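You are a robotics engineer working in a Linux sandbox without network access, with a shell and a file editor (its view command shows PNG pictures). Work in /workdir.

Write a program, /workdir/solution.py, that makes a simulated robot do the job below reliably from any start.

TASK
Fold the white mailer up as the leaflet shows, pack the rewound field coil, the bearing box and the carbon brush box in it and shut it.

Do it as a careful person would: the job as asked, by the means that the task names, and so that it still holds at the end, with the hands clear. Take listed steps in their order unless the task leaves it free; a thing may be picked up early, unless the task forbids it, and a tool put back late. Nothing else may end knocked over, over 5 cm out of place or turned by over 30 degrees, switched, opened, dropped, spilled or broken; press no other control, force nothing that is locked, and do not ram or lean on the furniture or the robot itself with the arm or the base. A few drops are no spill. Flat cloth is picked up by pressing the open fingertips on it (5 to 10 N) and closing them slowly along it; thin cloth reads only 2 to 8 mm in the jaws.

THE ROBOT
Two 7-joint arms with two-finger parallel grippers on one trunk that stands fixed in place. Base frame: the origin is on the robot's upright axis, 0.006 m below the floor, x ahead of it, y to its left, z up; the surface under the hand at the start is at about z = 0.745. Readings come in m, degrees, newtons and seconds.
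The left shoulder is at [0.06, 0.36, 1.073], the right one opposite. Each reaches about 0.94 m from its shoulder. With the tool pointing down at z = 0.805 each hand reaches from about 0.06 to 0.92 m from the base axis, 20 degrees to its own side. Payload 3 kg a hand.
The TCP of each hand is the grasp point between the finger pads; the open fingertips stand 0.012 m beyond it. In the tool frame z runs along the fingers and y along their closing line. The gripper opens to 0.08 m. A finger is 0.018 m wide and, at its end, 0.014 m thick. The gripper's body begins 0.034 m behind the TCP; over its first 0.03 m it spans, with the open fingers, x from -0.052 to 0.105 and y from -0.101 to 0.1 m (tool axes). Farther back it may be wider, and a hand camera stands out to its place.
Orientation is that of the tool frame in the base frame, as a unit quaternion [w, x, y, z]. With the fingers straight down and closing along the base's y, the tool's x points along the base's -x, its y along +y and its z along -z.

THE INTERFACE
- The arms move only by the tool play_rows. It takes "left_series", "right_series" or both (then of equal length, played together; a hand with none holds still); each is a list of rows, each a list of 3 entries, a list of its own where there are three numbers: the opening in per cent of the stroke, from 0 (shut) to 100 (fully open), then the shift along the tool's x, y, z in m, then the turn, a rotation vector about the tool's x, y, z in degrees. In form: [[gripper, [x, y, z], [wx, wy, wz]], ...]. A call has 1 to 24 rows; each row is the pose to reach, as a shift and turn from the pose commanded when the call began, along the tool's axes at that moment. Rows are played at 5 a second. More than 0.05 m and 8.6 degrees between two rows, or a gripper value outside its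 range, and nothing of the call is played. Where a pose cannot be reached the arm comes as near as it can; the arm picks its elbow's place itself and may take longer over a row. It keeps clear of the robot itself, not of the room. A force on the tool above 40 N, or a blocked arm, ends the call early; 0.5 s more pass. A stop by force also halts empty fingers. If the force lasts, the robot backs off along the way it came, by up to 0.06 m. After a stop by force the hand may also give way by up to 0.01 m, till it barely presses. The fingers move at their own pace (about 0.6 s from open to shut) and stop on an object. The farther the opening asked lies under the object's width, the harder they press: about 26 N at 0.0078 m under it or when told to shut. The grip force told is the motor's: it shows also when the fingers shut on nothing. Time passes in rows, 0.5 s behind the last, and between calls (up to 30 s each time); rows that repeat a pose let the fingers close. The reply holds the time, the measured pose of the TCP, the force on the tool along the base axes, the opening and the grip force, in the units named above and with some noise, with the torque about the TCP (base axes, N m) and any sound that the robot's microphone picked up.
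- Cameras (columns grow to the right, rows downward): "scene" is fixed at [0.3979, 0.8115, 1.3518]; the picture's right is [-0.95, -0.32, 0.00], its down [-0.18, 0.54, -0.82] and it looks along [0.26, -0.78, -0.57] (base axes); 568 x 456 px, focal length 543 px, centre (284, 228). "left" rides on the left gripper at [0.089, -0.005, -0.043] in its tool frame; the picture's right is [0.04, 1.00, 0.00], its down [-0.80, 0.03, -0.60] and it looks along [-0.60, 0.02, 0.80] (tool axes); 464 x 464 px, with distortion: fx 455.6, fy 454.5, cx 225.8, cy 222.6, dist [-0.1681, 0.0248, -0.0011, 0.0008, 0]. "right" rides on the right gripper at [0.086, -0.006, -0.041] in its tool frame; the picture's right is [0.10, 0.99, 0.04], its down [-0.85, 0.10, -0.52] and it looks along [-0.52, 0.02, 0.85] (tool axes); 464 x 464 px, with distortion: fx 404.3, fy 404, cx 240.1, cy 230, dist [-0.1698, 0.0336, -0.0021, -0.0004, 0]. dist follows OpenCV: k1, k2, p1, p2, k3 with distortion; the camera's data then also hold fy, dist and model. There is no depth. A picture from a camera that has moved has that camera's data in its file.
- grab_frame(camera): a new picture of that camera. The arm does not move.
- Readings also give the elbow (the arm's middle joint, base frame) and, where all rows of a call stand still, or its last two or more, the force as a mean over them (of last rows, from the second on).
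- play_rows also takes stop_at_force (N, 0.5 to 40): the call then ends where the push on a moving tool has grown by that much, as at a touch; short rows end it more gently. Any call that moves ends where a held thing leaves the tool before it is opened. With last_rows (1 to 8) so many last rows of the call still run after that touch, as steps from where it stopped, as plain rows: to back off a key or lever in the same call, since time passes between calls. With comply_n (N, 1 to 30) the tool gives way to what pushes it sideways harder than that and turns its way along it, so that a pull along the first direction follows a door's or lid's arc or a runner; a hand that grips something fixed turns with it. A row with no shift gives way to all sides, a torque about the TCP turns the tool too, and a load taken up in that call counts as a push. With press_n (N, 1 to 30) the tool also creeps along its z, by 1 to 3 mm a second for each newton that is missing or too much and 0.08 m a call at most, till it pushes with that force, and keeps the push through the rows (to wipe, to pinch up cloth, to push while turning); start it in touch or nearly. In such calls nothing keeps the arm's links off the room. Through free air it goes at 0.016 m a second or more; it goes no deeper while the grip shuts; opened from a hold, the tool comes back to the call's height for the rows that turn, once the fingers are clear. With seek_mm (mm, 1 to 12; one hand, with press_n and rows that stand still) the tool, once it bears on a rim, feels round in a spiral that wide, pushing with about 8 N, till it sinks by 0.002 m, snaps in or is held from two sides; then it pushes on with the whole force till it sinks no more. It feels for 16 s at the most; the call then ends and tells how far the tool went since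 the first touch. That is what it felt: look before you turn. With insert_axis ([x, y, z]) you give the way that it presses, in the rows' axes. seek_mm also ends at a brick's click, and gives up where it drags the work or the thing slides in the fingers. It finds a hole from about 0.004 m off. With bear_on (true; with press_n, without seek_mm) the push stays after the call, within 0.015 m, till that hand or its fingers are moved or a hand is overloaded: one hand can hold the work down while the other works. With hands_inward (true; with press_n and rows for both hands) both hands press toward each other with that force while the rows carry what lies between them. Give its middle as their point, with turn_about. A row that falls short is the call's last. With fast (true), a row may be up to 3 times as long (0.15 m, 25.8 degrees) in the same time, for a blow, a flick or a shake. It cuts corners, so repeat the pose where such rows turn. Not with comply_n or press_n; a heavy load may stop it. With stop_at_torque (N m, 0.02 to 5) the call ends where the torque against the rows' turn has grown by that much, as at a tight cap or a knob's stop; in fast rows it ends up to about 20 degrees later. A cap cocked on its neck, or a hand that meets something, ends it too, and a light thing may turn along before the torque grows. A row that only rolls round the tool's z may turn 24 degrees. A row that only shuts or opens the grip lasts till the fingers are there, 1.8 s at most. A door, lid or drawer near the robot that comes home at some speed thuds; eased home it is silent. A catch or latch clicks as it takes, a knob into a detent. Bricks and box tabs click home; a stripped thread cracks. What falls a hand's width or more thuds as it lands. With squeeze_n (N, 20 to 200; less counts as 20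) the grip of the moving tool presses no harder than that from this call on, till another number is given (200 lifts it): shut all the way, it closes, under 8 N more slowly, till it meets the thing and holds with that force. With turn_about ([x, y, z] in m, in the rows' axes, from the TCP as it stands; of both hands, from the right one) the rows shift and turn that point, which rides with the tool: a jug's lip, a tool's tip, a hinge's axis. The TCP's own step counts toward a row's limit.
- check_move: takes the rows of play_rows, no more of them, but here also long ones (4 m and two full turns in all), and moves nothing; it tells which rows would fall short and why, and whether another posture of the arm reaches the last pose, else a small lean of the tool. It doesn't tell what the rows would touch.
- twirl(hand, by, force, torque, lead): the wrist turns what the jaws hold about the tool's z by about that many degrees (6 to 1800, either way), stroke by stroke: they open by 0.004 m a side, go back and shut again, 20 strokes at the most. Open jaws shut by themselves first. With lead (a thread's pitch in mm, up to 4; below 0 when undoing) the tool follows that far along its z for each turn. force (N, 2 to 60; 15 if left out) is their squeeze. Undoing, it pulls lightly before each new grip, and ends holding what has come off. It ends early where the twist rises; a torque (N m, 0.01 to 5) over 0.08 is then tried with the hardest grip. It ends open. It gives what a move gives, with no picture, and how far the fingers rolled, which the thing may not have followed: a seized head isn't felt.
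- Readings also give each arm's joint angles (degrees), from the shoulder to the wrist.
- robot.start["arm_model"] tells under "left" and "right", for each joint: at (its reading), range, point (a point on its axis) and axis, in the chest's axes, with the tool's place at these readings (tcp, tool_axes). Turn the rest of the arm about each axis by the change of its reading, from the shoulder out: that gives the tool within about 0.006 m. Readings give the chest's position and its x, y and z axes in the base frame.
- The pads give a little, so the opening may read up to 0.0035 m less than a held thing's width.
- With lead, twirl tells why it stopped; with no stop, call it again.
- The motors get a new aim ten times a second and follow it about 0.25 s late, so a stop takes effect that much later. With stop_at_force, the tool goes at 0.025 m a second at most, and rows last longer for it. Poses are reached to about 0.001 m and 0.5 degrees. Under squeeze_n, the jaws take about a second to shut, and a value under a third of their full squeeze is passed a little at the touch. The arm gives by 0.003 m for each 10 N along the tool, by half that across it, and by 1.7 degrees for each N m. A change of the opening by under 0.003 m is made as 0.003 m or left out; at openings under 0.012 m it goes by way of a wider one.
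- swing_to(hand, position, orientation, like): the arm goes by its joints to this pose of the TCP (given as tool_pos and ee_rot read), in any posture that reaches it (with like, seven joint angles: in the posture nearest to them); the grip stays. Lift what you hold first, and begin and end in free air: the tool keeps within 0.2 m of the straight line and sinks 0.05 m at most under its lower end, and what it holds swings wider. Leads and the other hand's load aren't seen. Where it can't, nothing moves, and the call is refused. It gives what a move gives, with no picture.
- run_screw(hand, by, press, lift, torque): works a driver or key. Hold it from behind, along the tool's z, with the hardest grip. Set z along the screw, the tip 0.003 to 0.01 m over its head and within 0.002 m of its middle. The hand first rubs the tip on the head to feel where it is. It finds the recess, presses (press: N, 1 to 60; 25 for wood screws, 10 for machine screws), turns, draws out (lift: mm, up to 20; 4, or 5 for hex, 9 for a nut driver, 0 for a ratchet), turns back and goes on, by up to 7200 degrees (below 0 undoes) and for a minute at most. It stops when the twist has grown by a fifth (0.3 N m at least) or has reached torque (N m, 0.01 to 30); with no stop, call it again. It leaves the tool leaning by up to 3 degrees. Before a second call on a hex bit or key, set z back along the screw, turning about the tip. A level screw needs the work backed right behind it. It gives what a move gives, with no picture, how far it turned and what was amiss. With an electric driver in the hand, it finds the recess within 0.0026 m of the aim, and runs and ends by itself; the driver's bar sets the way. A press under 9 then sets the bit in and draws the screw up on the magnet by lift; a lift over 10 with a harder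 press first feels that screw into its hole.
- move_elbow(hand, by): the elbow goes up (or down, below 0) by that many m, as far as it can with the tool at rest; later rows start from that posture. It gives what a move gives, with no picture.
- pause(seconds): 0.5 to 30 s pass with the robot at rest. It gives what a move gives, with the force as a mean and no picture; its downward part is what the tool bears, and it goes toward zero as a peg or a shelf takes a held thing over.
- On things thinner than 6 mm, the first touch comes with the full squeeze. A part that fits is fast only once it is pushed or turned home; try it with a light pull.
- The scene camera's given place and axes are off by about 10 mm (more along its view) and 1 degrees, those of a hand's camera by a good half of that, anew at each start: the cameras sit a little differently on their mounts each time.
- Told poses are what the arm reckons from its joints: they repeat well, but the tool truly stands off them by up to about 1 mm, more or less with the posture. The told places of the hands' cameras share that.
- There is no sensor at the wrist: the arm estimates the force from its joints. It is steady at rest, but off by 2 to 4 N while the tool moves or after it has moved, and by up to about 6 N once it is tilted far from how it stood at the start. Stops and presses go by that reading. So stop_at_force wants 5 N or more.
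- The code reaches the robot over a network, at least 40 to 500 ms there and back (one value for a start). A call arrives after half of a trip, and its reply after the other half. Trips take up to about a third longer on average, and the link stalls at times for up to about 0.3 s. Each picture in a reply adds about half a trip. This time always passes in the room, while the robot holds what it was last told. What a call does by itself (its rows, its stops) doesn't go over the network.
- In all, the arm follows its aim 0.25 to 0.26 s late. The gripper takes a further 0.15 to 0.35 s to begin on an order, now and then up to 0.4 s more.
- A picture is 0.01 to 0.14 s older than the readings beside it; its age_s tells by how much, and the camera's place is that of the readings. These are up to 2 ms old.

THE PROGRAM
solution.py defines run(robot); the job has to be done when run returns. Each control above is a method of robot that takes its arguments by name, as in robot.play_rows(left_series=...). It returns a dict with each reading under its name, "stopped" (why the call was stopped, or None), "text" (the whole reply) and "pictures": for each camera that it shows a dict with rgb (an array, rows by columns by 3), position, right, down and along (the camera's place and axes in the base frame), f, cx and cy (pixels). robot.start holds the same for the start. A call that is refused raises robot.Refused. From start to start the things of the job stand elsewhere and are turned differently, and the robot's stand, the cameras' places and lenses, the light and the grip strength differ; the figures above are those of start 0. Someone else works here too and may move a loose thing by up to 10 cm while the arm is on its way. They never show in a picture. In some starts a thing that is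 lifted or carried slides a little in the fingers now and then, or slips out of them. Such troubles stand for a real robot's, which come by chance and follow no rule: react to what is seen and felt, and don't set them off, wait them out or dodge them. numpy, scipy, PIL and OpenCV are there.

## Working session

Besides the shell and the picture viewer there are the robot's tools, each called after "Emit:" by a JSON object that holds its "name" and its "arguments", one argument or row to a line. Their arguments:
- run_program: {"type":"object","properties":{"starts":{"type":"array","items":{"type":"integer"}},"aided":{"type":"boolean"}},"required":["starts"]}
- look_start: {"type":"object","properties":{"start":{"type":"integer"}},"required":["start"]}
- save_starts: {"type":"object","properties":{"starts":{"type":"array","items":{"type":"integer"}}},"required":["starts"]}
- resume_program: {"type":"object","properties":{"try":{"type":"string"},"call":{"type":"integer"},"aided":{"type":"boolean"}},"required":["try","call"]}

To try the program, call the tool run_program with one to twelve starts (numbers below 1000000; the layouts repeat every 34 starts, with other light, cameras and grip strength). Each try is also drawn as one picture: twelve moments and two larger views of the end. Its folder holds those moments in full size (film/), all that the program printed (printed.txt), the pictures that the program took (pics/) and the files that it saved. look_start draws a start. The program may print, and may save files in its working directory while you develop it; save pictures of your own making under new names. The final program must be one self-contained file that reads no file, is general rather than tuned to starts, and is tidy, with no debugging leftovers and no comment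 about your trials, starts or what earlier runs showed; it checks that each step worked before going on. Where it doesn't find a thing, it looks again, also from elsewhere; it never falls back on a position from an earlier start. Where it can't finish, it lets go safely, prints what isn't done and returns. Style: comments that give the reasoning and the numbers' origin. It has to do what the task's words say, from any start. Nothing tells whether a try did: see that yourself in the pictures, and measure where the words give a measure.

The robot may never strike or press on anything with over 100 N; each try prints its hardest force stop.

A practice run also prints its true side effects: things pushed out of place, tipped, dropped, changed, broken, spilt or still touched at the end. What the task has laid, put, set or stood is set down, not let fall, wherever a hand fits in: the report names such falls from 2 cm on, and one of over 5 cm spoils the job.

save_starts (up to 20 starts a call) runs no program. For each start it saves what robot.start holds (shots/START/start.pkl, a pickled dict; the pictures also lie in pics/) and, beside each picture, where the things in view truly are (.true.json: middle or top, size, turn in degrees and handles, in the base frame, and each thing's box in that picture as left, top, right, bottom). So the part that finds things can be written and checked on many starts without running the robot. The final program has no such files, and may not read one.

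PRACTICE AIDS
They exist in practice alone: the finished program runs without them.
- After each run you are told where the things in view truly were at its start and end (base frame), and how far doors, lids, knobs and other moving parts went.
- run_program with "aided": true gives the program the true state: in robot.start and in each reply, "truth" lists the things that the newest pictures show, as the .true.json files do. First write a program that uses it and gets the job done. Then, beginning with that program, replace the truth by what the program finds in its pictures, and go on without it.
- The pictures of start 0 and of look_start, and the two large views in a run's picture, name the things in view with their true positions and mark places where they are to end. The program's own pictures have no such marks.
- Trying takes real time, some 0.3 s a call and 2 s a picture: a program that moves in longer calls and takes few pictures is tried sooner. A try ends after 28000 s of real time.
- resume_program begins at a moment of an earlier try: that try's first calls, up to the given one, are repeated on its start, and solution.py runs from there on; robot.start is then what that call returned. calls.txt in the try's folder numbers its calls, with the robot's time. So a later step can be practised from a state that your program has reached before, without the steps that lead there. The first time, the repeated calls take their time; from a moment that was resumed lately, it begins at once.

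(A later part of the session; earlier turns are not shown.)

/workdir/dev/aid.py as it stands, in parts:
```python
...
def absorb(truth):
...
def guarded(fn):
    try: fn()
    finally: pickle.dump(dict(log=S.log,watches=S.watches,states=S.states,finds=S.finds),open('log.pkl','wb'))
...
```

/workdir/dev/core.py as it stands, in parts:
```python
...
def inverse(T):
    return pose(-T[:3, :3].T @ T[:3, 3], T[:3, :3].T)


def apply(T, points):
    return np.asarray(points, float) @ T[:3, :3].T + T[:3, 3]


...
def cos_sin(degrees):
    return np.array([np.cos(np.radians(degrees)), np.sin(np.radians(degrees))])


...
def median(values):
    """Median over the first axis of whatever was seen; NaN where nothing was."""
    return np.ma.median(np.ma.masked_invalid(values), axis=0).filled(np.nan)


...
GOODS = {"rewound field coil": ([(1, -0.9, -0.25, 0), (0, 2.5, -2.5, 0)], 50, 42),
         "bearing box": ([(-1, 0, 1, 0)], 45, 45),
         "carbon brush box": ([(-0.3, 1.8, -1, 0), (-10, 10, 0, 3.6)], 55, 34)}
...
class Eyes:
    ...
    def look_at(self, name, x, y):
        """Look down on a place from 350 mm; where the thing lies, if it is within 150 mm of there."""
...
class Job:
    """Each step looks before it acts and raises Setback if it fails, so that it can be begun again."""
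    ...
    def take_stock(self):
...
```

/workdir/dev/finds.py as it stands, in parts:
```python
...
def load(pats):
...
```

Emit:
{"name": "save_starts", "arguments": {
  "starts": [204,205,206,207,208,209,210,211,216,217,218,219,220,221,222,223,224,225,226,227]
}}

```text
shots/204: start.pkl, pics/000_scene.true.json, pics/000_right.true.json, pics/000_left.true.json
shots/205: start.pkl, pics/000_scene.true.json, pics/000_right.true.json, pics/000_left.true.json
shots/206: start.pkl, pics/000_scene.true.json, pics/000_right.true.json, pics/000_left.true.json
shots/207: start.pkl, pics/000_scene.true.json, pics/000_right.true.json, pics/000_left.true.json
shots/208: start.pkl, pics/000_scene.true.json, pics/000_right.true.json, pics/000_left.true.json
shots/209: start.pkl, pics/000_scene.true.json, pics/000_right.true.json, pics/000_left.true.json
shots/210: start.pkl, pics/000_scene.true.json, pics/000_right.true.json, pics/000_left.true.json
shots/211: start.pkl, pics/000_scene.true.json, pics/000_right.true.json, pics/000_left.true.json
shots/216: start.pkl, pics/000_scene.true.json, pics/000_right.true.json, pics/000_left.true.json
shots/217: start.pkl, pics/000_scene.true.json, pics/000_right.true.json, pics/000_left.true.json
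shots/218: start.pkl, pics/000_scene.true.json, pics/000_right.true.json, pics/000_left.true.json
shots/219: start.pkl, pics/000_scene.true.json, pics/000_right.true.json, pics/000_left.true.json
shots/220: start.pkl, pics/000_scene.true.json, pics/000_right.true.json, pics/000_left.true.json
shots/221: start.pkl, pics/000_scene.true.json, pics/000_right.true.json, pics/000_left.true.json
shots/222: start.pkl, pics/000_scene.true.json, pics/000_right.true.json, pics/000_left.true.json
shots/223: start.pkl, pics/000_scene.true.json, pics/000_right.true.json, pics/000_left.true.json
shots/224: start.pkl, pics/000_scene.true.json, pics/000_right.true.json, pics/000_left.true.json
shots/225: start.pkl, pics/000_scene.true.json, pics/000_right.true.json, pics/000_left.true.json
shots/226: start.pkl, pics/000_scene.true.json, pics/000_right.true.json, pics/000_left.true.json
shots/227: start.pkl, pics/000_scene.true.json, pics/000_right.true.json, pics/000_left.true.json
```

Emit:
{"name": "save_starts", "arguments": {
  "starts": [90,238,239,240,241,242,243,244,245,246,247,248,249,254,255,256,257,258,259,260]
}}

```text
shots/90: start.pkl, pics/000_scene.true.json, pics/000_right.true.json, pics/000_left.true.json
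shots/238: start.pkl, pics/000_scene.true.json, pics/000_right.true.json, pics/000_left.true.json
shots/239: start.pkl, pics/000_scene.true.json, pics/000_right.true.json, pics/000_left.true.json
shots/240: start.pkl, pics/000_scene.true.json, pics/000_right.true.json, pics/000_left.true.json
shots/241: start.pkl, pics/000_scene.true.json, pics/000_right.true.json, pics/000_left.true.json
shots/242: start.pkl, pics/000_scene.true.json, pics/000_right.true.json, pics/000_left.true.json
shots/243: start.pkl, pics/000_scene.true.json, pics/000_right.true.json, pics/000_left.true.json
shots/244: start.pkl, pics/000_scene.true.json, pics/000_right.true.json, pics/000_left.true.json
shots/245: start.pkl, pics/000_scene.true.json, pics/000_right.true.json, pics/000_left.true.json
shots/246: start.pkl, pics/000_scene.true.json, pics/000_right.true.json, pics/000_left.true.json
shots/247: start.pkl, pics/000_scene.true.json, pics/000_right.true.json, pics/000_left.true.json
shots/248: start.pkl, pics/000_scene.true.json, pics/000_right.true.json, pics/000_left.true.json
shots/249: start.pkl, pics/000_scene.true.json, pics/000_right.true.json, pics/000_left.true.json
shots/254: start.pkl, pics/000_scene.true.json, pics/000_right.true.json, pics/000_left.true.json
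shots/255: start.pkl, pics/000_scene.true.json, pics/000_right.true.json, pics/000_left.true.json
shots/256: start.pkl, pics/000_scene.true.json, pics/000_right.true.json, pics/000_left.true.json
shots/257: start.pkl, pics/000_scene.true.json, pics/000_right.true.json, pics/000_left.true.json
shots/258: start.pkl, pics/000_scene.true.json, pics/000_right.true.json, pics/000_left.true.json
shots/259: start.pkl, pics/000_scene.true.json, pics/000_right.true.json, pics/000_left.true.json
shots/260: start.pkl, pics/000_scene.true.json, pics/000_right.true.json, pics/000_left.true.json
```

```bash
cd /workdir && cat > tmp/t5.py <<'E'
import glob,json,cv2,numpy as np
rows=[]
for s in sorted(int(d[6:]) for d in glob.glob('shots/*')):
    im=cv2.imread(f'shots/{s}/pics/000_scene.png'); T={t['name']:t for t in json.load(open(f'shots/{s}/pics/000_scene.true.json'))['things']}
    L=np.log(np.float32(im[...,::-1])+10)
    def px(n,k=0.25):
        l,t,r,b=T[n]['box']; w,h=r-l,b-t; return L[int(t+k*h):int(b-k*h)+1,int(l+k*w):int(r-k*w)+1].reshape(-1,3)
    if 'white mailer' not in T: continue
    white=np.median(px('white mailer',.35),0)
    a=L[150:,:450].reshape(-1,3)-white; wood=np.median(a[a[:,0]-a[:,2]>0.2],0)
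    r=dict(s=s,wood=wood,im=im,tilt=[T[n]['tilt'] for n in T if 'tilt' in T[n] and T[n]['tilt']])
    for n,k in(('carbon brush box','brush'),('rewound field coil','coil'),('bearing box','bear')):
        if n in T and 'box' in T[n]:
            c=px(n)-white; sat=abs(c[:,0]-c[:,2]) if k!='coil' else c[:,0]-c[:,1]; r[k]=np.median(c[sat>=np.median(sat)],0); r[k+'size']=T[n]['size']
    rows.append(r)
for k in('wood','brush','coil','bear'):
    A=np.array([r[k] for r in rows if k in r]); print(k,len(A)); print(np.round(np.percentile(np.c_[A,A[:,0]-A[:,1],A[:,1]-A[:,2]],[0,3,50,97,100],axis=0),2))
    if k!='wood': S=np.array([r[k+'size'] for r in rows if k in r]); print(S.min(0),S.max(0))
print([ (r['s'],r['tilt']) for r in rows if r['tilt']])
yb=np.array([-0.3,1.8,-1]); yc=np.array([1,-0.9,-0.25])
sel=[]
for name,key in(('brush-wood',lambda r:(r['brush']-r['wood'])@yb if 'brush' in r else 9),('coil-wood',lambda r:(r['coil']-r['wood'])@yc if 'coil' in r else 9),('pale wood',lambda r:r['wood'][0]*0.7-r['wood'][2]),('brush R-G',lambda r:r['brush'][1]-r['brush'][0] if 'brush' in r else 9),('coil G-B',lambda r:r['coil'][1]-r['coil'][2] if 'coil' in r else 9),('coil R-G',lambda r:r['coil'][0]-r['coil'][1] if 'coil' in r else 9)):
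    o=sorted(rows,key=key); print(name,[(r['s'],round(float(key(r)),2)) for r in o[:9]]); sel.append(o[:5])
def tile(r):
    t=cv2.resize(r['im'],(284,228),interpolation=cv2.INTER_AREA); cv2.putText(t,str(r['s']),(4,20),0,0.7,(255,255,255),2); return t
cv2.imwrite('tmp/a.png',np.vstack([np.hstack([tile(r) for r in o]) for o in sel[:4]]))
E
python3 tmp/t5.py
```

```text
wood 124
[[-0.59 -0.74 -1.24  0.07  0.1 ]
 [-0.52 -0.71 -1.1   0.08  0.12]
 [-0.31 -0.47 -0.83  0.16  0.34]
 [-0.14 -0.29 -0.55  0.28  0.62]
 [ 0.03 -0.21 -0.43  0.33  0.8 ]]
brush 112
[[-1.68 -1.78 -3.1   0.09  0.16]
 [-0.82 -1.03 -2.75  0.1   0.74]
 [-0.48 -0.67 -1.87  0.19  1.16]
 [-0.07 -0.25 -1.23  0.31  1.89]
 [-0.02 -0.22 -0.73  0.35  2.11]]
[0.051 0.031 0.017] [0.06  0.037 0.019]
coil 112
[[-1.07 -1.48 -2.5   0.26  0.14]
 [-0.93 -1.44 -2.24  0.4   0.25]
 [-0.66 -1.2  -1.74  0.55  0.54]
 [-0.3  -0.89 -1.37  0.7   0.99]
 [-0.25 -0.73 -1.09  0.77  1.24]]
[0.046 0.039 0.017] [0.054 0.045 0.019]
bear 105
[[-1.8  -1.38 -0.91 -0.74 -0.74]
 [-1.65 -1.15 -0.66 -0.65 -0.67]
 [-1.31 -0.88 -0.33 -0.4  -0.54]
 [-0.92 -0.64 -0.09 -0.22 -0.4 ]
 [-0.14 -0.14  0.11 -0.   -0.03]]
[0.042 0.042 0.016] [0.049 0.049 0.018]
[(15, [4]), (117, [4]), (151, [4]), (185, [4]), (219, [4])]
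brush-wood [(154, -0.73), (145, -0.02), (113, 0.16), (20, 0.17), (204, 0.22), (10, 0.22), (1, 0.23), (224, 0.24), (171, 0.25)]
coil-wood [(158, 0.12), (157, 0.14), (191, 0.27), (0, 0.32), (189, 0.33), (179, 0.35), (102, 0.38), (113, 0.41), (246, 0.41)]
pale wood [(210, 0.39), (157, 0.39), (16, 0.39), (208, 0.4), (140, 0.42), (9, 0.42), (170, 0.43), (183, 0.44), (17, 0.44)]
brush R-G [(149, -0.35), (142, -0.32), (172, -0.32), (105, -0.32), (145, -0.3), (185, -0.3), (104, -0.3), (182, -0.29), (10, -0.29)]
coil G-B [(157, 0.14), (158, 0.17), (208, 0.19), (187, 0.24), (119, 0.27), (207, 0.29), (147, 0.29), (155, 0.29), (121, 0.29)]
coil R-G [(157, 0.26), (158, 0.27), (113, 0.37), (191, 0.4), (148, 0.42), (189, 0.44), (107, 0.45), (151, 0.45), (180, 0.45)]
```

View /workdir/tmp/a.png

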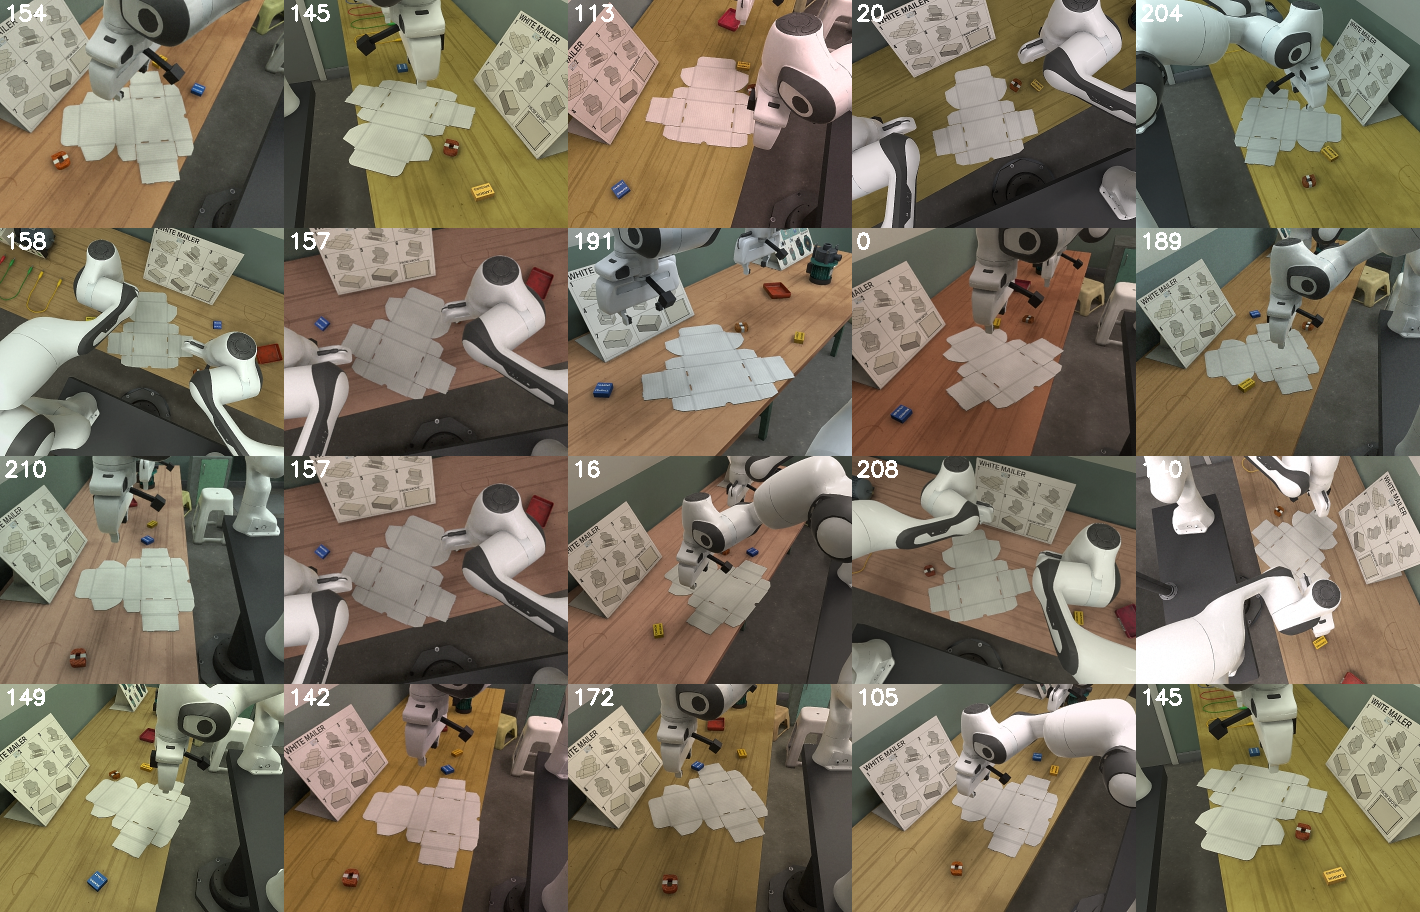

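```bash
cd /workdir && cp solution.py dev/solution_099.py && cat > solution.py <<'E'
import sys,pickle; sys.path.insert(0,'/workdir/dev')
import core, aid
from core import *
def run(robot):
    def go():
        j=Job(robot); aid.absorb(robot.start['truth']); j.take_stock(); e=j.eyes
        survey=[(v.args,e.errors[v.side]) for v in aid.S.views]
        rng=np.random.default_rng(0)
        for name in GOODS:
            p=apply(inverse(e.bench),np.array(aid.S.things[name]['centre'])*1000)[:2]
            for d in ((0,90) if 'brush' in name else (0,)):
                e.look_at(name,*(p+d*cos_sin(rng.uniform(180,360))))
        pickle.dump(dict(survey=survey,bench=e.bench,white=e.white,wood=e.wood,things=aid.S.things,mailer=e.mailer),open('looks.pkl','wb'))
    aid.guarded(go)
E
```

```text
(no output)
```

Emit:
{"name": "run_program", "arguments": {
  "starts": [90,145,149,204,142,113,157,208],
  "aided": true
}}

```text
start 90: the program ran to its end; ended at 46 s after 23 calls; force stops 0; side effects: none; picture: runs/105_start90/film.png
truly, at the start (base frame, m): white mailer middle [0.492, 0.17, 0.733], turned -69.0 degrees; rewound field coil middle [0.451, -0.122, 0.739], turned -60.0 degrees; white mailer inside top [0.496, 0.171, 0.734], turned -69.0 degrees; bearing box middle [0.737, -0.124, 0.739], turned -69.0 degrees; carbon brush box middle [0.484, 0.518, 0.74], turned 111.0 degrees; white mailer left back ear middle [0.534, 0.317, 0.733], turned to -0.0 degrees (shut 90.0, open 0.0); white mailer left outer wall middle [0.445, 0.291, 0.733], turned to 0.0 degrees (shut 90.0, open 0.0); white mailer left wall top middle [0.433, 0.324, 0.733], turned to -0.0 degrees (shut 90.0, open 0.0); white mailer left inner wall middle [0.42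, 0.356, 0.733], turned to -0.0 degrees (shut 90.0, open 0.0); white mailer left lid wing middle [0.625, 0.339, 0.733], turned to -0.0 degrees (shut 90.0, open 0.0); white mailer back wall middle [0.579, 0.203, 0.733], turned to 0.0 degrees (shut 90.0, open 0.0); white mailer lid middle [0.664, 0.236, 0.733], turned to -0.0 degrees (shut 90.0, open 0.0); white mailer left front ear middle [0.362, 0.251, 0.733], turned to -0.0 degrees (shut 90.0, open 0.0); white mailer right inner wall middle [0.563, -0.016, 0.733], turned to -0.0 degrees (shut 90.0, open 0.0); white mailer front wall middle [0.405, 0.137, 0.733], turned to -0.0 degrees (shut 90.0, open 0.0); white mailer tuck flap middle [0.746, 0.267, 0.733], turned to 0.0 degrees (shut 90.0, open 0.0)
truly, at the end (base frame, m): white mailer middle [0.492, 0.17, 0.733], turned -69.0 degrees; rewound field coil middle [0.451, -0.122, 0.739], turned -60.0 degrees; white mailer inside top [0.496, 0.171, 0.734], turned -69.0 degrees; bearing box middle [0.737, -0.124, 0.739], turned -69.0 degrees; carbon brush box middle [0.484, 0.518, 0.74], turned 111.0 degrees; yellow test plug middle [0.619, 0.783, 0.738], turned -90.0 degrees; white mailer left inner wall middle [0.42, 0.356, 0.733], turned to -0.0 degrees (shut 90.0, open 0.0); white mailer left wall top middle [0.433, 0.324, 0.733], turned to -0.0 degrees (shut 90.0, open 0.0); white mailer left back ear middle [0.534, 0.317, 0.733], turned to -0.0 degrees (shut 90.0, open 0.0); white mailer left lid wing middle [0.625, 0.339, 0.733], turned to -0.0 degrees (shut 90.0, open 0.0); white mailer left outer wall middle [0.445, 0.291, 0.733], turned to 0.0 degrees (shut 90.0, open 0.0); scrap tray middle [0.696, -0.426, 0.743], turned -56.0 degrees
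truly, parts that move: white mailer left back ear turns from 90 (shut) to 0 (open) degrees: -0 at the start, -0 to -0 on the way, -0 at the end; white mailer left outer wall turns from 90 (shut) to 0 (open) degrees: 0 at the start, 0 to 0 on the way, 0 at the end; white mailer left wall top turns from 90 (shut) to 0 (open) degrees: -0 at the start, -0 to -0 on the way, -0 at the end; white mailer left inner wall turns from 90 (shut) to 0 (open) degrees: -0 at the start, -0 to -0 on the way, -0 at the end; white mailer left lid wing turns from 90 (shut) to 0 (open) degrees: -0 at the start, -0 to -0 on the way, -0 at the end; white mailer back wall turns from 90 (shut) to 0 (open) degrees: 0 at the start, 0 to 0 on the way, 0 at the end; white mailer lid turns from 90 (shut) to 0 (open) degrees: -0 at the start, -0 to -0 on the way, -0 at the end; white mailer left front ear turns from 90 (shut) to 0 (open) degrees: -0 at the start, -0 to -0 on the way, -0 at the end

start 145: the program ran to its end; ended at 50 s after 23 calls; force stops 0; side effects: none; picture: runs/105_start145/film.png
truly, at the start (base frame, m): white mailer middle [0.511, 0.266, 0.734], turned 149.0 degrees; rewound field coil middle [0.594, 0.032, 0.742], turned -121.0 degrees; white mailer inside top [0.509, 0.263, 0.736], turned 149.0 degrees; bearing box middle [0.528, 0.502, 0.741], turned 89.0 degrees; carbon brush box middle [0.627, -0.132, 0.742], turned -176.0 degrees; white mailer right front ear middle [0.454, 0.408, 0.734], turned to -0.0 degrees (shut 90.0, open 0.0); white mailer front wall middle [0.559, 0.346, 0.734], turned to -0.0 degrees (shut 90.0, open 0.0); white mailer right outer wall middle [0.4, 0.334, 0.734], turned to -0.0 degrees (shut 90.0, open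 0.0); white mailer right wall top middle [0.37, 0.352, 0.734], turned to -0.0 degrees (shut 90.0, open 0.0); white mailer right inner wall middle [0.341, 0.37, 0.734], turned to -0.0 degrees (shut 90.0, open 0.0); white mailer left lid wing middle [0.509, 0.051, 0.734], turned to -0.0 degrees (shut 90.0, open 0.0); white mailer tuck flap middle [0.369, 0.034, 0.734], turned to 0.0 degrees (shut 90.0, open 0.0); white mailer lid middle [0.415, 0.109, 0.734], turned to -0.0 degrees (shut 90.0, open 0.0); white mailer right back ear middle [0.359, 0.252, 0.734], turned to -0.0 degrees (shut 90.0, open 0.0); white mailer left back ear middle [0.568, 0.124, 0.734], turned to -0.0 degrees (shut 90.0, open 0.0); white mailer left front ear middle [0.663, 0.281, 0.734], turned to -0.0 degrees (shut 90.0, open 0.0)
truly, at the end (base frame, m): white mailer middle [0.511, 0.266, 0.734], turned 149.0 degrees; rewound field coil middle [0.594, 0.032, 0.742], turned -121.0 degrees; white mailer inside top [0.509, 0.263, 0.736], turned 149.0 degrees; bearing box middle [0.528, 0.502, 0.741], turned 89.0 degrees; carbon brush box middle [0.627, -0.132, 0.742], turned -176.0 degrees; white mailer left lid wing middle [0.509, 0.051, 0.734], turned to -0.0 degrees (shut 90.0, open 0.0); white mailer left back ear middle [0.568, 0.124, 0.734], turned to -0.0 degrees (shut 90.0, open 0.0); white mailer right front ear middle [0.454, 0.408, 0.734], turned to -0.0 degrees (shut 90.0, open 0.0); white mailer right wall top middle [0.37, 0.352, 0.734], turned to -0.0 degrees (shut 90.0, open 0.0); white mailer right inner wall middle [0.341, 0.37, 0.734], turned to -0.0 degrees (shut 90.0, open 0.0); white mailer right outer wall middle [0.4, 0.334, 0.734], turned to -0.0 degrees (shut 90.0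, open 0.0); white mailer left inner wall middle [0.681, 0.163, 0.734], turned to -0.0 degrees (shut 90.0, open 0.0); white mailer left wall top middle [0.652, 0.181, 0.734], turned to -0.0 degrees (shut 90.0, open 0.0); white mailer lid middle [0.415, 0.109, 0.734], turned to -0.0 degrees (shut 90.0, open 0.0); white mailer tuck flap middle [0.369, 0.034, 0.734], turned to 0.0 degrees (shut 90.0, open 0.0); white mailer right back ear middle [0.359, 0.252, 0.734], turned to -0.0 degrees (shut 90.0, open 0.0)
truly, parts that move: white mailer right front ear turns from 90 (shut) to 0 (open) degrees: -0 at the start, -0 to -0 on the way, -0 at the end; white mailer front wall turns from 90 (shut) to 0 (open) degrees: -0 at the start, -0 to -0 on the way, -0 at the end; white mailer right outer wall turns from 90 (shut) to 0 (open) degrees: -0 at the start, -0 to -0 on the way, -0 at the end; white mailer right wall top turns from 90 (shut) to 0 (open) degrees: -0 at the start, -0 to -0 on the way, -0 at the end; white mailer right inner wall turns from 90 (shut) to 0 (open) degrees: -0 at the start, -0 to -0 on the way, -0 at the end; white mailer left lid wing turns from 90 (shut) to 0 (open) degrees: -0 at the start, -0 to -0 on the way, -0 at the end; white mailer tuck flap turns from 90 (shut) to 0 (open) degrees: 0 at the start, 0 to 0 on the way, 0 at the end; white mailer lid turns from 90 (shut) to 0 (open) degrees: -0 at the start, -0 to -0 on the way, -0 at the end

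start 149: the program ran to its end; ended at 42 s after 22 calls; force stops 0; side effects: none; picture: runs/105_start149/film.png
truly, at the start (base frame, m): white mailer middle [0.528, 0.073, 0.743], turned -109.0 degrees; rewound field coil middle [0.743, -0.128, 0.751], turned 141.0 degrees; white mailer inside top [0.532, 0.071, 0.745], turned -109.0 degrees; bearing box middle [0.663, 0.416, 0.751], turned -28.0 degrees; carbon brush box middle [0.598, -0.215, 0.751], turned -19.0 degrees; white mailer left front ear middle [0.481, 0.218, 0.743], turned to -0.0 degrees (shut 90.0, open 0.0); white mailer left outer wall middle [0.57, 0.196, 0.743], turned to 0.0 degrees (shut 90.0, open 0.0); white mailer left wall top middle [0.581, 0.229, 0.743], turned to 0.0 degrees (shut 90.0, open 0.0); white mailer front wall middle [0.44, 0.102, 0.743], turned to 0.0 degrees (shut 90.0, open 0.0); white mailer left inner wall middle [0.592, 0.261, 0.743], turned to 0.0 degrees (shut 90.0, open 0.0); white mailer right inner wall middle [0.464, -0.116, 0.743], turned to 0.0 degrees (shut 90.0, open 0.0); white mailer left back ear middle [0.654, 0.159, 0.743], turned to 0.0 degrees (shut 90.0, open 0.0); white mailer right wall top middle [0.475, -0.084, 0.743], turned to 0.0 degrees (shut 90.0, open 0.0); white mailer right outer wall middle [0.487, -0.051, 0.743], turned to 0.0 degrees (shut 90.0, open 0.0); white mailer back wall middle [0.617, 0.043, 0.743], turned to -0.0 degrees (shut 90.0, open 0.0); white mailer right back ear middle [0.576, -0.073, 0.743], turned to 0.0 degrees (shut 90.0, open 0.0)
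truly, at the end (base frame, m): white mailer middle [0.528, 0.073, 0.743], turned -109.0 degrees; rewound field coil middle [0.743, -0.128, 0.751], turned 141.0 degrees; white mailer inside top [0.532, 0.071, 0.745], turned -109.0 degrees; bearing box middle [0.663, 0.416, 0.751], turned -28.0 degrees; carbon brush box middle [0.598, -0.215, 0.751], turned -19.0 degrees; white mailer right back ear middle [0.576, -0.073, 0.743], turned to 0.0 degrees (shut 90.0, open 0.0); white mailer right lid wing middle [0.669, -0.091, 0.743], turned to 0.0 degrees (shut 90.0, open 0.0); white mailer right wall top middle [0.475, -0.084, 0.743], turned to 0.0 degrees (shut 90.0, open 0.0); white mailer right inner wall middle [0.464, -0.116, 0.743], turned to 0.0 degrees (shut 90.0, open 0.0); white mailer right outer wall middle [0.487, -0.051, 0.743], turned to 0.0 degrees (shut 90.0, open 0.0); white mailer back wall middle [0.617, 0.043, 0.743], turned to -0.0 degrees (shut 90.0, open 0.0); white mailer lid middle [0.703, 0.013, 0.743], turned to -0.0 degrees (shut 90.0, open 0.0); white mailer tuck flap middle [0.786, -0.015, 0.743], turned to -0.0 degrees (shut 90.0, open 0.0); white mailer right front ear middle [0.402, -0.014, 0.743], turned to -0.0 degrees (shut 90.0, open 0.0); white mailer left front ear middle [0.481, 0.218, 0.743], turned to -0.0 degrees (shut 90.0, open 0.0); white mailer front wall middle [0.44, 0.102, 0.743], turned to 0.0 degrees (shut 90.0, open 0.0)
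truly, parts that move: white mailer left front ear turns from 90 (shut) to 0 (open) degrees: -0 at the start, -0 to -0 on the way, -0 at the end; white mailer left outer wall turns from 90 (shut) to 0 (open) degrees: 0 at the start, 0 to 0 on the way, 0 at the end; white mailer left wall top turns from 90 (shut) to 0 (open) degrees: 0 at the start, 0 to 0 on the way, 0 at the end; white mailer front wall turns from 90 (shut) to 0 (open) degrees: 0 at the start, 0 to 0 on the way, 0 at the end; white mailer left inner wall turns from 90 (shut) to 0 (open) degrees: 0 at the start, 0 to 0 on the way, 0 at the end; white mailer right inner wall turns from 90 (shut) to 0 (open) degrees: 0 at the start, 0 to 0 on the way, 0 at the end; white mailer left back ear turns from 90 (shut) to 0 (open) degrees: 0 at the start, 0 to 0 on the way, 0 at the end; white mailer right wall top turns from 90 (shut) to 0 (open) degrees: 0 at the start, 0 to 0 on the way, 0 at the end

start 204: the program ran to its end; ended at 42 s after 22 calls; force stops 0; side effects: none; picture: runs/105_start204/film.png
truly, at the start (base frame, m): white mailer middle [0.568, 0.105, 0.747], turned -121.0 degrees; rewound field coil middle [0.58, -0.238, 0.755], turned 170.0 degrees; white mailer inside top [0.572, 0.103, 0.748], turned -121.0 degrees; bearing box middle [0.807, 0.404, 0.754], turned 81.0 degrees; carbon brush box middle [0.709, -0.158, 0.754], turned -80.0 degrees; white mailer left inner wall middle [0.671, 0.275, 0.747], turned to 0.0 degrees (shut 90.0, open 0.0); white mailer left front ear middle [0.553, 0.257, 0.747], turned to -0.0 degrees (shut 90.0, open 0.0); white mailer left wall top middle [0.654, 0.246, 0.747], turned to 0.0 degrees (shut 90.0, open 0.0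); white mailer left outer wall middle [0.636, 0.216, 0.747], turned to 0.0 degrees (shut 90.0, open 0.0); white mailer left back ear middle [0.71, 0.162, 0.747], turned to 0.0 degrees (shut 90.0, open 0.0); white mailer front wall middle [0.489, 0.153, 0.747], turned to 0.0 degrees (shut 90.0, open 0.0); white mailer right back ear middle [0.583, -0.047, 0.747], turned to 0.0 degrees (shut 90.0, open 0.0); white mailer right lid wing middle [0.67, -0.085, 0.747], turned to 0.0 degrees (shut 90.0, open 0.0); white mailer back wall middle [0.648, 0.057, 0.747], turned to -0.0 degrees (shut 90.0, open 0.0); white mailer right inner wall middle [0.465, -0.065, 0.747], turned to 0.0 degrees (shut 90.0, open 0.0); white mailer right wall top middle [0.483, -0.036, 0.747], turned to 0.0 degrees (shut 90.0, open 0.0)
truly, at the end (base frame, m): white mailer middle [0.568, 0.105, 0.747], turned -121.0 degrees; rewound field coil middle [0.58, -0.238, 0.755], turned 170.0 degrees; white mailer inside top [0.572, 0.103, 0.748], turned -121.0 degrees; bearing box middle [0.807, 0.404, 0.754], turned 81.0 degrees; carbon brush box middle [0.709, -0.158, 0.754], turned -80.0 degrees; white mailer right lid wing middle [0.67, -0.085, 0.747], turned to 0.0 degrees (shut 90.0, open 0.0); white mailer right back ear middle [0.583, -0.047, 0.747], turned to 0.0 degrees (shut 90.0, open 0.0); white mailer lid middle [0.726, 0.009, 0.747], turned to -0.0 degrees (shut 90.0, open 0.0); white mailer back wall middle [0.648, 0.057, 0.747], turned to -0.0 degrees (shut 90.0, open 0.0); white mailer right outer wall middle [0.501, -0.006, 0.747], turned to 0.0 degrees (shut 90.0, open 0.0); white mailer tuck flap middle [0.801, -0.036, 0.747], turned to -0.0 degrees (shut 90.0, open 0.0);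 white mailer right wall top middle [0.483, -0.036, 0.747], turned to 0.0 degrees (shut 90.0, open 0.0); white mailer right inner wall middle [0.465, -0.065, 0.747], turned to 0.0 degrees (shut 90.0, open 0.0); white mailer left lid wing middle [0.784, 0.103, 0.747], turned to 0.0 degrees (shut 90.0, open 0.0); white mailer left back ear middle [0.71, 0.162, 0.747], turned to 0.0 degrees (shut 90.0, open 0.0); white mailer right front ear middle [0.427, 0.048, 0.747], turned to -0.0 degrees (shut 90.0, open 0.0)
truly, parts that move: white mailer left inner wall turns from 90 (shut) to 0 (open) degrees: 0 at the start, 0 to 0 on the way, 0 at the end; white mailer left front ear turns from 90 (shut) to 0 (open) degrees: -0 at the start, -0 to -0 on the way, -0 at the end; white mailer left wall top turns from 90 (shut) to 0 (open) degrees: 0 at the start, 0 to 0 on the way, 0 at the end; white mailer left outer wall turns from 90 (shut) to 0 (open) degrees: 0 at the start, 0 to 0 on the way, 0 at the end; white mailer left back ear turns from 90 (shut) to 0 (open) degrees: 0 at the start, 0 to 0 on the way, 0 at the end; white mailer front wall turns from 90 (shut) to 0 (open) degrees: 0 at the start, 0 to 0 on the way, 0 at the end; white mailer right back ear turns from 90 (shut) to 0 (open) degrees: 0 at the start, 0 to 0 on the way, 0 at the end; white mailer right lid wing turns from 90 (shut) to 0 (open) degrees: 0 at the start, 0 to 0 on the way, 0 at the end

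start 142: the program ran to its end; ended at 49 s after 22 calls; force stops 0; side effects: none; picture: runs/105_start142/film.png
truly, at the start (base frame, m): white mailer middle [0.477, 0.139, 0.749], turned -81.0 degrees; rewound field coil middle [0.66, 0.495, 0.756], turned -75.0 degrees; white mailer inside top [0.481, 0.14, 0.751], turned -81.0 degrees; bearing box middle [0.551, -0.143, 0.756], turned -41.0 degrees; carbon brush box middle [0.547, -0.302, 0.756], turned 60.0 degrees; white mailer right inner wall middle [0.507, -0.058, 0.749], turned to 0.0 degrees (shut 90.0, open 0.0); white mailer right wall top middle [0.502, -0.024, 0.749], turned to 0.0 degrees (shut 90.0, open 0.0); white mailer right back ear middle [0.586, 0.032, 0.749], turned to 0.0 degrees (shut 90.0, open 0.0); white mailer right outer wall middle [0.496, 0.011, 0.749], turned to 0.0 degrees (shut 90.0, open 0.0); white mailer right lid wing middle [0.677, 0.058, 0.749], turned to 0.0 degrees (shut 90.0, open 0.0); white mailer left outer wall middle [0.457, 0.268, 0.749], turned to 0.0 degrees (shut 90.0, open 0.0); white mailer left back ear middle [0.549, 0.274, 0.749], turned to 0.0 degrees (shut 90.0, open 0.0); white mailer left wall top middle [0.452, 0.302, 0.749], turned to 0.0 degrees (shut 90.0, open 0.0); white mailer left inner wall middle [0.447, 0.336, 0.749], turned to 0.0 degrees (shut 90.0, open 0.0); white mailer back wall middle [0.569, 0.153, 0.749], turned to -0.0 degrees (shut 90.0, open 0.0); white mailer left front ear middle [0.368, 0.246, 0.749], turned to -0.0 degrees (shut 90.0, open 0.0)
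truly, at the end (base frame, m): white mailer middle [0.477, 0.139, 0.749], turned -81.0 degrees; rewound field coil middle [0.66, 0.495, 0.756], turned -75.0 degrees; bearing box middle [0.551, -0.143, 0.756], turned -41.0 degrees; carbon brush box middle [0.547, -0.302, 0.756], turned 60.0 degrees; white mailer right inner wall middle [0.507, -0.058, 0.749], turned to 0.0 degrees (shut 90.0, open 0.0); white mailer left inner wall middle [0.447, 0.336, 0.749], turned to 0.0 degrees (shut 90.0, open 0.0); white mailer right wall top middle [0.502, -0.024, 0.749], turned to 0.0 degrees (shut 90.0, open 0.0); white mailer left wall top middle [0.452, 0.302, 0.749], turned to 0.0 degrees (shut 90.0, open 0.0); white mailer right outer wall middle [0.496, 0.011, 0.749], turned to 0.0 degrees (shut 90.0, open 0.0); white mailer left outer wall middle [0.457, 0.268, 0.749], turned to 0.0 degrees (shut 90.0, open 0.0); white mailer left front ear middle [0.368, 0.246, 0.749], turned to -0.0 degrees (shut 90.0, open 0.0); white mailer right back ear middle [0.586, 0.032, 0.749], turned to 0.0 degrees (shut 90.0, open 0.0); white mailer right front ear middle [0.405, 0.004, 0.749], turned to -0.0 degrees (shut 90.0, open 0.0); white mailer left back ear middle [0.549, 0.274, 0.749], turned to 0.0 degrees (shut 90.0, open 0.0); white mailer right lid wing middle [0.677, 0.058, 0.749], turned to 0.0 degrees (shut 90.0, open 0.0); white mailer left lid wing middle [0.643, 0.276, 0.749], turned to 0.0 degrees (shut 90.0, open 0.0)
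truly, parts that move: white mailer right inner wall turns from 90 (shut) to 0 (open) degrees: 0 at the start, 0 to 0 on the way, 0 at the end; white mailer right wall top turns from 90 (shut) to 0 (open) degrees: 0 at the start, 0 to 0 on the way, 0 at the end; white mailer right back ear turns from 90 (shut) to 0 (open) degrees: 0 at the start, 0 to 0 on the way, 0 at the end; white mailer right outer wall turns from 90 (shut) to 0 (open) degrees: 0 at the start, 0 to 0 on the way, 0 at the end; white mailer right lid wing turns from 90 (shut) to 0 (open) degrees: 0 at the start, 0 to 0 on the way, 0 at the end; white mailer left outer wall turns from 90 (shut) to 0 (open) degrees: 0 at the start, 0 to 0 on the way, 0 at the end; white mailer left back ear turns from 90 (shut) to 0 (open) degrees: 0 at the start, 0 to 0 on the way, 0 at the end; white mailer left wall top turns from 90 (shut) to 0 (open) degrees: 0 at the start, 0 to 0 on the way, 0 at the end

start 113: the program ran to its end; ended at 49 s after 22 calls; force stops 0; side effects: none; picture: runs/105_start113/film.png
truly, at the start (base frame, m): white mailer middle [0.613, -0.105, 0.751], turned -169.0 degrees; rewound field coil middle [0.479, -0.269, 0.758], turned -55.0 degrees; white mailer inside top [0.613, -0.109, 0.752], turned -169.0 degrees; bearing box middle [0.788, 0.255, 0.758], turned 60.0 degrees; carbon brush box middle [0.547, -0.383, 0.758], turned 7.0 degrees; white mailer right lid wing middle [0.539, -0.308, 0.751], turned to 0.0 degrees (shut 90.0, open 0.0); white mailer tuck flap middle [0.664, -0.373, 0.751], turned to 0.0 degrees (shut 90.0, open 0.0); white mailer lid middle [0.647, -0.287, 0.751], turned to 0.0 degrees (shut 90.0, open 0.0); white mailer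 right back ear middle [0.51, -0.219, 0.751], turned to -0.0 degrees (shut 90.0, open 0.0); white mailer back wall middle [0.63, -0.197, 0.751], turned to -0.1 degrees (shut 90.0, open 0.0); white mailer right front ear middle [0.475, -0.038, 0.751], turned to -0.0 degrees (shut 90.0, open 0.0); white mailer left lid wing middle [0.756, -0.267, 0.751], turned to -0.0 degrees (shut 90.0, open 0.0); white mailer right outer wall middle [0.485, -0.13, 0.751], turned to -0.0 degrees (shut 90.0, open 0.0); white mailer right wall top middle [0.451, -0.136, 0.751], turned to -0.0 degrees (shut 90.0, open 0.0); white mailer front wall middle [0.595, -0.014, 0.751], turned to -0.0 degrees (shut 90.0, open 0.0); white mailer right inner wall middle [0.417, -0.143, 0.751], turned to -0.0 degrees (shut 90.0, open 0.0)
truly, at the end (base frame, m): white mailer middle [0.613, -0.105, 0.751], turned -169.0 degrees; rewound field coil middle [0.479, -0.269, 0.758], turned -55.0 degrees; white mailer inside top [0.613, -0.109, 0.752], turned -169.0 degrees; bearing box middle [0.788, 0.255, 0.758], turned 60.0 degrees; carbon brush box middle [0.547, -0.383, 0.758], turned 7.0 degrees; white mailer right lid wing middle [0.539, -0.308, 0.751], turned to 0.0 degrees (shut 90.0, open 0.0); white mailer right back ear middle [0.51, -0.219, 0.751], turned to -0.0 degrees (shut 90.0, open 0.0); white mailer lid middle [0.647, -0.287, 0.751], turned to 0.0 degrees (shut 90.0, open 0.0); white mailer back wall middle [0.63, -0.197, 0.751], turned to -0.1 degrees (shut 90.0, open 0.0); white mailer tuck flap middle [0.664, -0.373, 0.751], turned to 0.0 degrees (shut 90.0, open 0.0); white mailer right outer wall middle [0.485, -0.13, 0.751], turned to -0.0 degrees (shut 90.0, open 0.0); white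 mailer right wall top middle [0.451, -0.136, 0.751], turned to -0.0 degrees (shut 90.0, open 0.0); white mailer right inner wall middle [0.417, -0.143, 0.751], turned to -0.0 degrees (shut 90.0, open 0.0); white mailer left lid wing middle [0.756, -0.267, 0.751], turned to -0.0 degrees (shut 90.0, open 0.0); white mailer left back ear middle [0.75, -0.173, 0.751], turned to -0.0 degrees (shut 90.0, open 0.0); white mailer right front ear middle [0.475, -0.038, 0.751], turned to -0.0 degrees (shut 90.0, open 0.0)
truly, parts that move: white mailer right lid wing turns from 90 (shut) to 0 (open) degrees: 0 at the start, 0 to 0 on the way, 0 at the end; white mailer tuck flap turns from 90 (shut) to 0 (open) degrees: 0 at the start, 0 to 0 on the way, 0 at the end; white mailer lid turns from 90 (shut) to 0 (open) degrees: 0 at the start, 0 to 0 on the way, 0 at the end; white mailer right back ear turns from 90 (shut) to 0 (open) degrees: -0 at the start, -0 to -0 on the way, -0 at the end; white mailer back wall turns from 90 (shut) to 0 (open) degrees: -0.1 at the start, -0.1 to -0.1 on the way, -0.1 at the end; white mailer right front ear turns from 90 (shut) to 0 (open) degrees: -0 at the start, -0 to -0 on the way, -0 at the end; white mailer left lid wing turns from 90 (shut) to 0 (open) degrees: -0 at the start, -0 to -0 on the way, -0 at the end; white mailer right outer wall turns from 90 (shut) to 0 (open) degrees: -0 at the start, -0 to -0 on the way, -0 at the end

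start 157: the program ran to its end; ended at 38 s after 22 calls; force stops 0; side effects: none; picture: runs/105_start157/film.png
truly, at the start (base frame, m): white mailer middle [0.529, 0.145, 0.751], turned -123.0 degrees; rewound field coil middle [0.653, -0.119, 0.758], turned 55.0 degrees; white mailer inside top [0.533, 0.142, 0.752], turned -123.0 degrees; bearing box middle [0.718, 0.428, 0.758], turned -138.0 degrees; carbon brush box middle [0.46, -0.213, 0.758], turned -63.0 degrees; white mailer right lid wing middle [0.624, -0.049, 0.751], turned to 0.0 degrees (shut 90.0, open 0.0); white mailer right back ear middle [0.539, -0.008, 0.751], turned to 0.0 degrees (shut 90.0, open 0.0); white mailer left front ear middle [0.519, 0.297, 0.751], turned to -0.0 degrees (shut 90.0, open 0.0); white mailer right inner wall middle [0.421, -0.022, 0.751], turned to 0.0 degrees (shut 90.0, open 0.0); white mailer right wall top middle [0.439, 0.006, 0.751], turned to 0.0 degrees (shut 90.0, open 0.0); white mailer right outer wall middle [0.458, 0.036, 0.751], turned to 0.0 degrees (shut 90.0, open 0.0); white mailer left outer wall middle [0.6, 0.253, 0.751], turned to 0.0 degrees (shut 90.0, open 0.0); white mailer left wall top middle [0.619, 0.283, 0.751], turned to 0.0 degrees (shut 90.0, open 0.0); white mailer front wall middle [0.451, 0.195, 0.751], turned to 0.0 degrees (shut 90.0, open 0.0); white mailer left inner wall middle [0.638, 0.311, 0.751], turned to 0.0 degrees (shut 90.0, open 0.0); white mailer lid middle [0.684, 0.044, 0.751], turned to -0.0 degrees (shut 90.0, open 0.0)
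truly, at the end (base frame, m): white mailer middle [0.529, 0.145, 0.751], turned -123.0 degrees; rewound field coil middle [0.653, -0.119, 0.758], turned 55.0 degrees; white mailer inside top [0.533, 0.142, 0.752], turned -123.0 degrees; bearing box middle [0.718, 0.428, 0.758], turned -138.0 degrees; carbon brush box middle [0.46, -0.213, 0.758], turned -63.0 degrees; white mailer right inner wall middle [0.421, -0.022, 0.751], turned to 0.0 degrees (shut 90.0, open 0.0); white mailer right wall top middle [0.439, 0.006, 0.751], turned to 0.0 degrees (shut 90.0, open 0.0); white mailer right back ear middle [0.539, -0.008, 0.751], turned to 0.0 degrees (shut 90.0, open 0.0); white mailer right outer wall middle [0.458, 0.036, 0.751], turned to 0.0 degrees (shut 90.0, open 0.0); white mailer right lid wing middle [0.624, -0.049, 0.751], turned to 0.0 degrees (shut 90.0, open 0.0); white mailer right front ear middle [0.386, 0.092, 0.751], turned to -0.0 degrees (shut 90.0, open 0.0); white mailer left front ear middle [0.519, 0.297, 0.751], turned to -0.0 degrees (shut 90.0, open 0.0); white mailer back wall middle [0.607, 0.094, 0.751], turned to -0.0 degrees (shut 90.0, open 0.0); white mailer lid middle [0.684, 0.044, 0.751], turned to -0.0 degrees (shut 90.0, open 0.0); white mailer front wall middle [0.451, 0.195, 0.751], turned to 0.0 degrees (shut 90.0, open 0.0); white mailer left wall top middle [0.619, 0.283, 0.751], turned to 0.0 degrees (shut 90.0, open 0.0)
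truly, parts that move: white mailer right lid wing turns from 90 (shut) to 0 (open) degrees: 0 at the start, 0 to 0 on the way, 0 at the end; white mailer right back ear turns from 90 (shut) to 0 (open) degrees: 0 at the start, 0 to 0 on the way, 0 at the end; white mailer left front ear turns from 90 (shut) to 0 (open) degrees: -0 at the start, -0 to -0 on the way, -0 at the end; white mailer right inner wall turns from 90 (shut) to 0 (open) degrees: 0 at the start, 0 to 0 on the way, 0 at the end; white mailer right wall top turns from 90 (shut) to 0 (open) degrees: 0 at the start, 0 to 0 on the way, 0 at the end; white mailer right outer wall turns from 90 (shut) to 0 (open) degrees: 0 at the start, 0 to 0 on the way, 0 at the end; white mailer left outer wall turns from 90 (shut) to 0 (open) degrees: 0 at the start, 0 to 0 on the way, 0 at the end; white mailer left wall top turns from 90 (shut) to 0 (open) degrees: 0 at the start, 0 to 0 on the way, 0 at the end

start 208: the program ran to its end; ended at 45 s after 23 calls; force stops 0; side effects: none; picture: runs/105_start208/film.png
truly, at the start (base frame, m): white mailer middle [0.463, 0.027, 0.736], turned -60.0 degrees; rewound field coil middle [0.479, 0.279, 0.743], turned 36.0 degrees; white mailer inside top [0.466, 0.029, 0.737], turned -60.0 degrees; bearing box middle [0.574, -0.281, 0.743], turned 50.0 degrees; carbon brush box middle [0.467, -0.427, 0.744], turned 14.0 degrees; white mailer tuck flap middle [0.7, 0.161, 0.736], turned to -0.0 degrees (shut 90.0, open 0.0); white mailer lid middle [0.623, 0.118, 0.736], turned to -0.0 degrees (shut 90.0, open 0.0); white mailer right lid wing middle [0.679, 0.022, 0.736], turned to 0.0 degrees (shut 90.0, open 0.0); white mailer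 left lid wing middle [0.57, 0.214, 0.736], turned to 0.0 degrees (shut 90.0, open 0.0); white mailer back wall middle [0.544, 0.073, 0.736], turned to -0.0 degrees (shut 90.0, open 0.0); white mailer right back ear middle [0.603, -0.034, 0.736], turned to 0.0 degrees (shut 90.0, open 0.0); mailer leaflet middle [0.881, -0.031, 0.867], turned -92.0 degrees; white mailer left back ear middle [0.482, 0.178, 0.736], turned to 0.0 degrees (shut 90.0, open 0.0); white mailer right inner wall middle [0.561, -0.146, 0.736], turned to 0.0 degrees (shut 90.0, open 0.0); white mailer right wall top middle [0.544, -0.117, 0.736], turned to 0.0 degrees (shut 90.0, open 0.0); white mailer right front ear middle [0.444, -0.125, 0.736], turned to -0.0 degrees (shut 90.0, open 0.0)
truly, at the end (base frame, m): white mailer middle [0.463, 0.027, 0.736], turned -60.0 degrees; rewound field coil middle [0.479, 0.279, 0.743], turned 36.0 degrees; white mailer inside top [0.466, 0.029, 0.737], turned -60.0 degrees; bearing box middle [0.574, -0.281, 0.743], turned 50.0 degrees; carbon brush box middle [0.467, -0.427, 0.744], turned 14.0 degrees; white mailer right inner wall middle [0.561, -0.146, 0.736], turned to 0.0 degrees (shut 90.0, open 0.0); white mailer right front ear middle [0.444, -0.125, 0.736], turned to -0.0 degrees (shut 90.0, open 0.0); white mailer right wall top middle [0.544, -0.117, 0.736], turned to 0.0 degrees (shut 90.0, open 0.0); white mailer right outer wall middle [0.527, -0.086, 0.736], turned to 0.0 degrees (shut 90.0, open 0.0); white mailer left inner wall middle [0.365, 0.2, 0.736], turned to 0.0 degrees (shut 90.0, open 0.0); yellow test plug middle [0.574, 0.582, 0.741], turned -91.0 degrees; white mailer left wall top middle [0.382, 0.17, 0.736], turned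 to 0.0 degrees (shut 90.0, open 0.0); white mailer left back ear middle [0.482, 0.178, 0.736], turned to 0.0 degrees (shut 90.0, open 0.0); scrap tray middle [0.521, -0.648, 0.747], turned -144.0 degrees; white mailer left lid wing middle [0.57, 0.214, 0.736], turned to 0.0 degrees (shut 90.0, open 0.0); white mailer left outer wall middle [0.399, 0.14, 0.736], turned to 0.0 degrees (shut 90.0, open 0.0)
truly, parts that move: white mailer tuck flap turns from 90 (shut) to 0 (open) degrees: -0 at the start, -0 to -0 on the way, -0 at the end; white mailer lid turns from 90 (shut) to 0 (open) degrees: -0 at the start, -0 to -0 on the way, -0 at the end; white mailer right lid wing turns from 90 (shut) to 0 (open) degrees: 0 at the start, 0 to 0 on the way, 0 at the end; white mailer left lid wing turns from 90 (shut) to 0 (open) degrees: 0 at the start, 0 to 0 on the way, 0 at the end; white mailer back wall turns from 90 (shut) to 0 (open) degrees: -0 at the start, -0 to -0 on the way, -0 at the end; white mailer right back ear turns from 90 (shut) to 0 (open) degrees: 0 at the start, 0 to 0 on the way, 0 at the end; white mailer left back ear turns from 90 (shut) to 0 (open) degrees: 0 at the start, 0 to 0 on the way, 0 at the end; white mailer right inner wall turns from 90 (shut) to 0 (open) degrees: 0 at the start, 0 to 0 on the way, 0 at the end
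```

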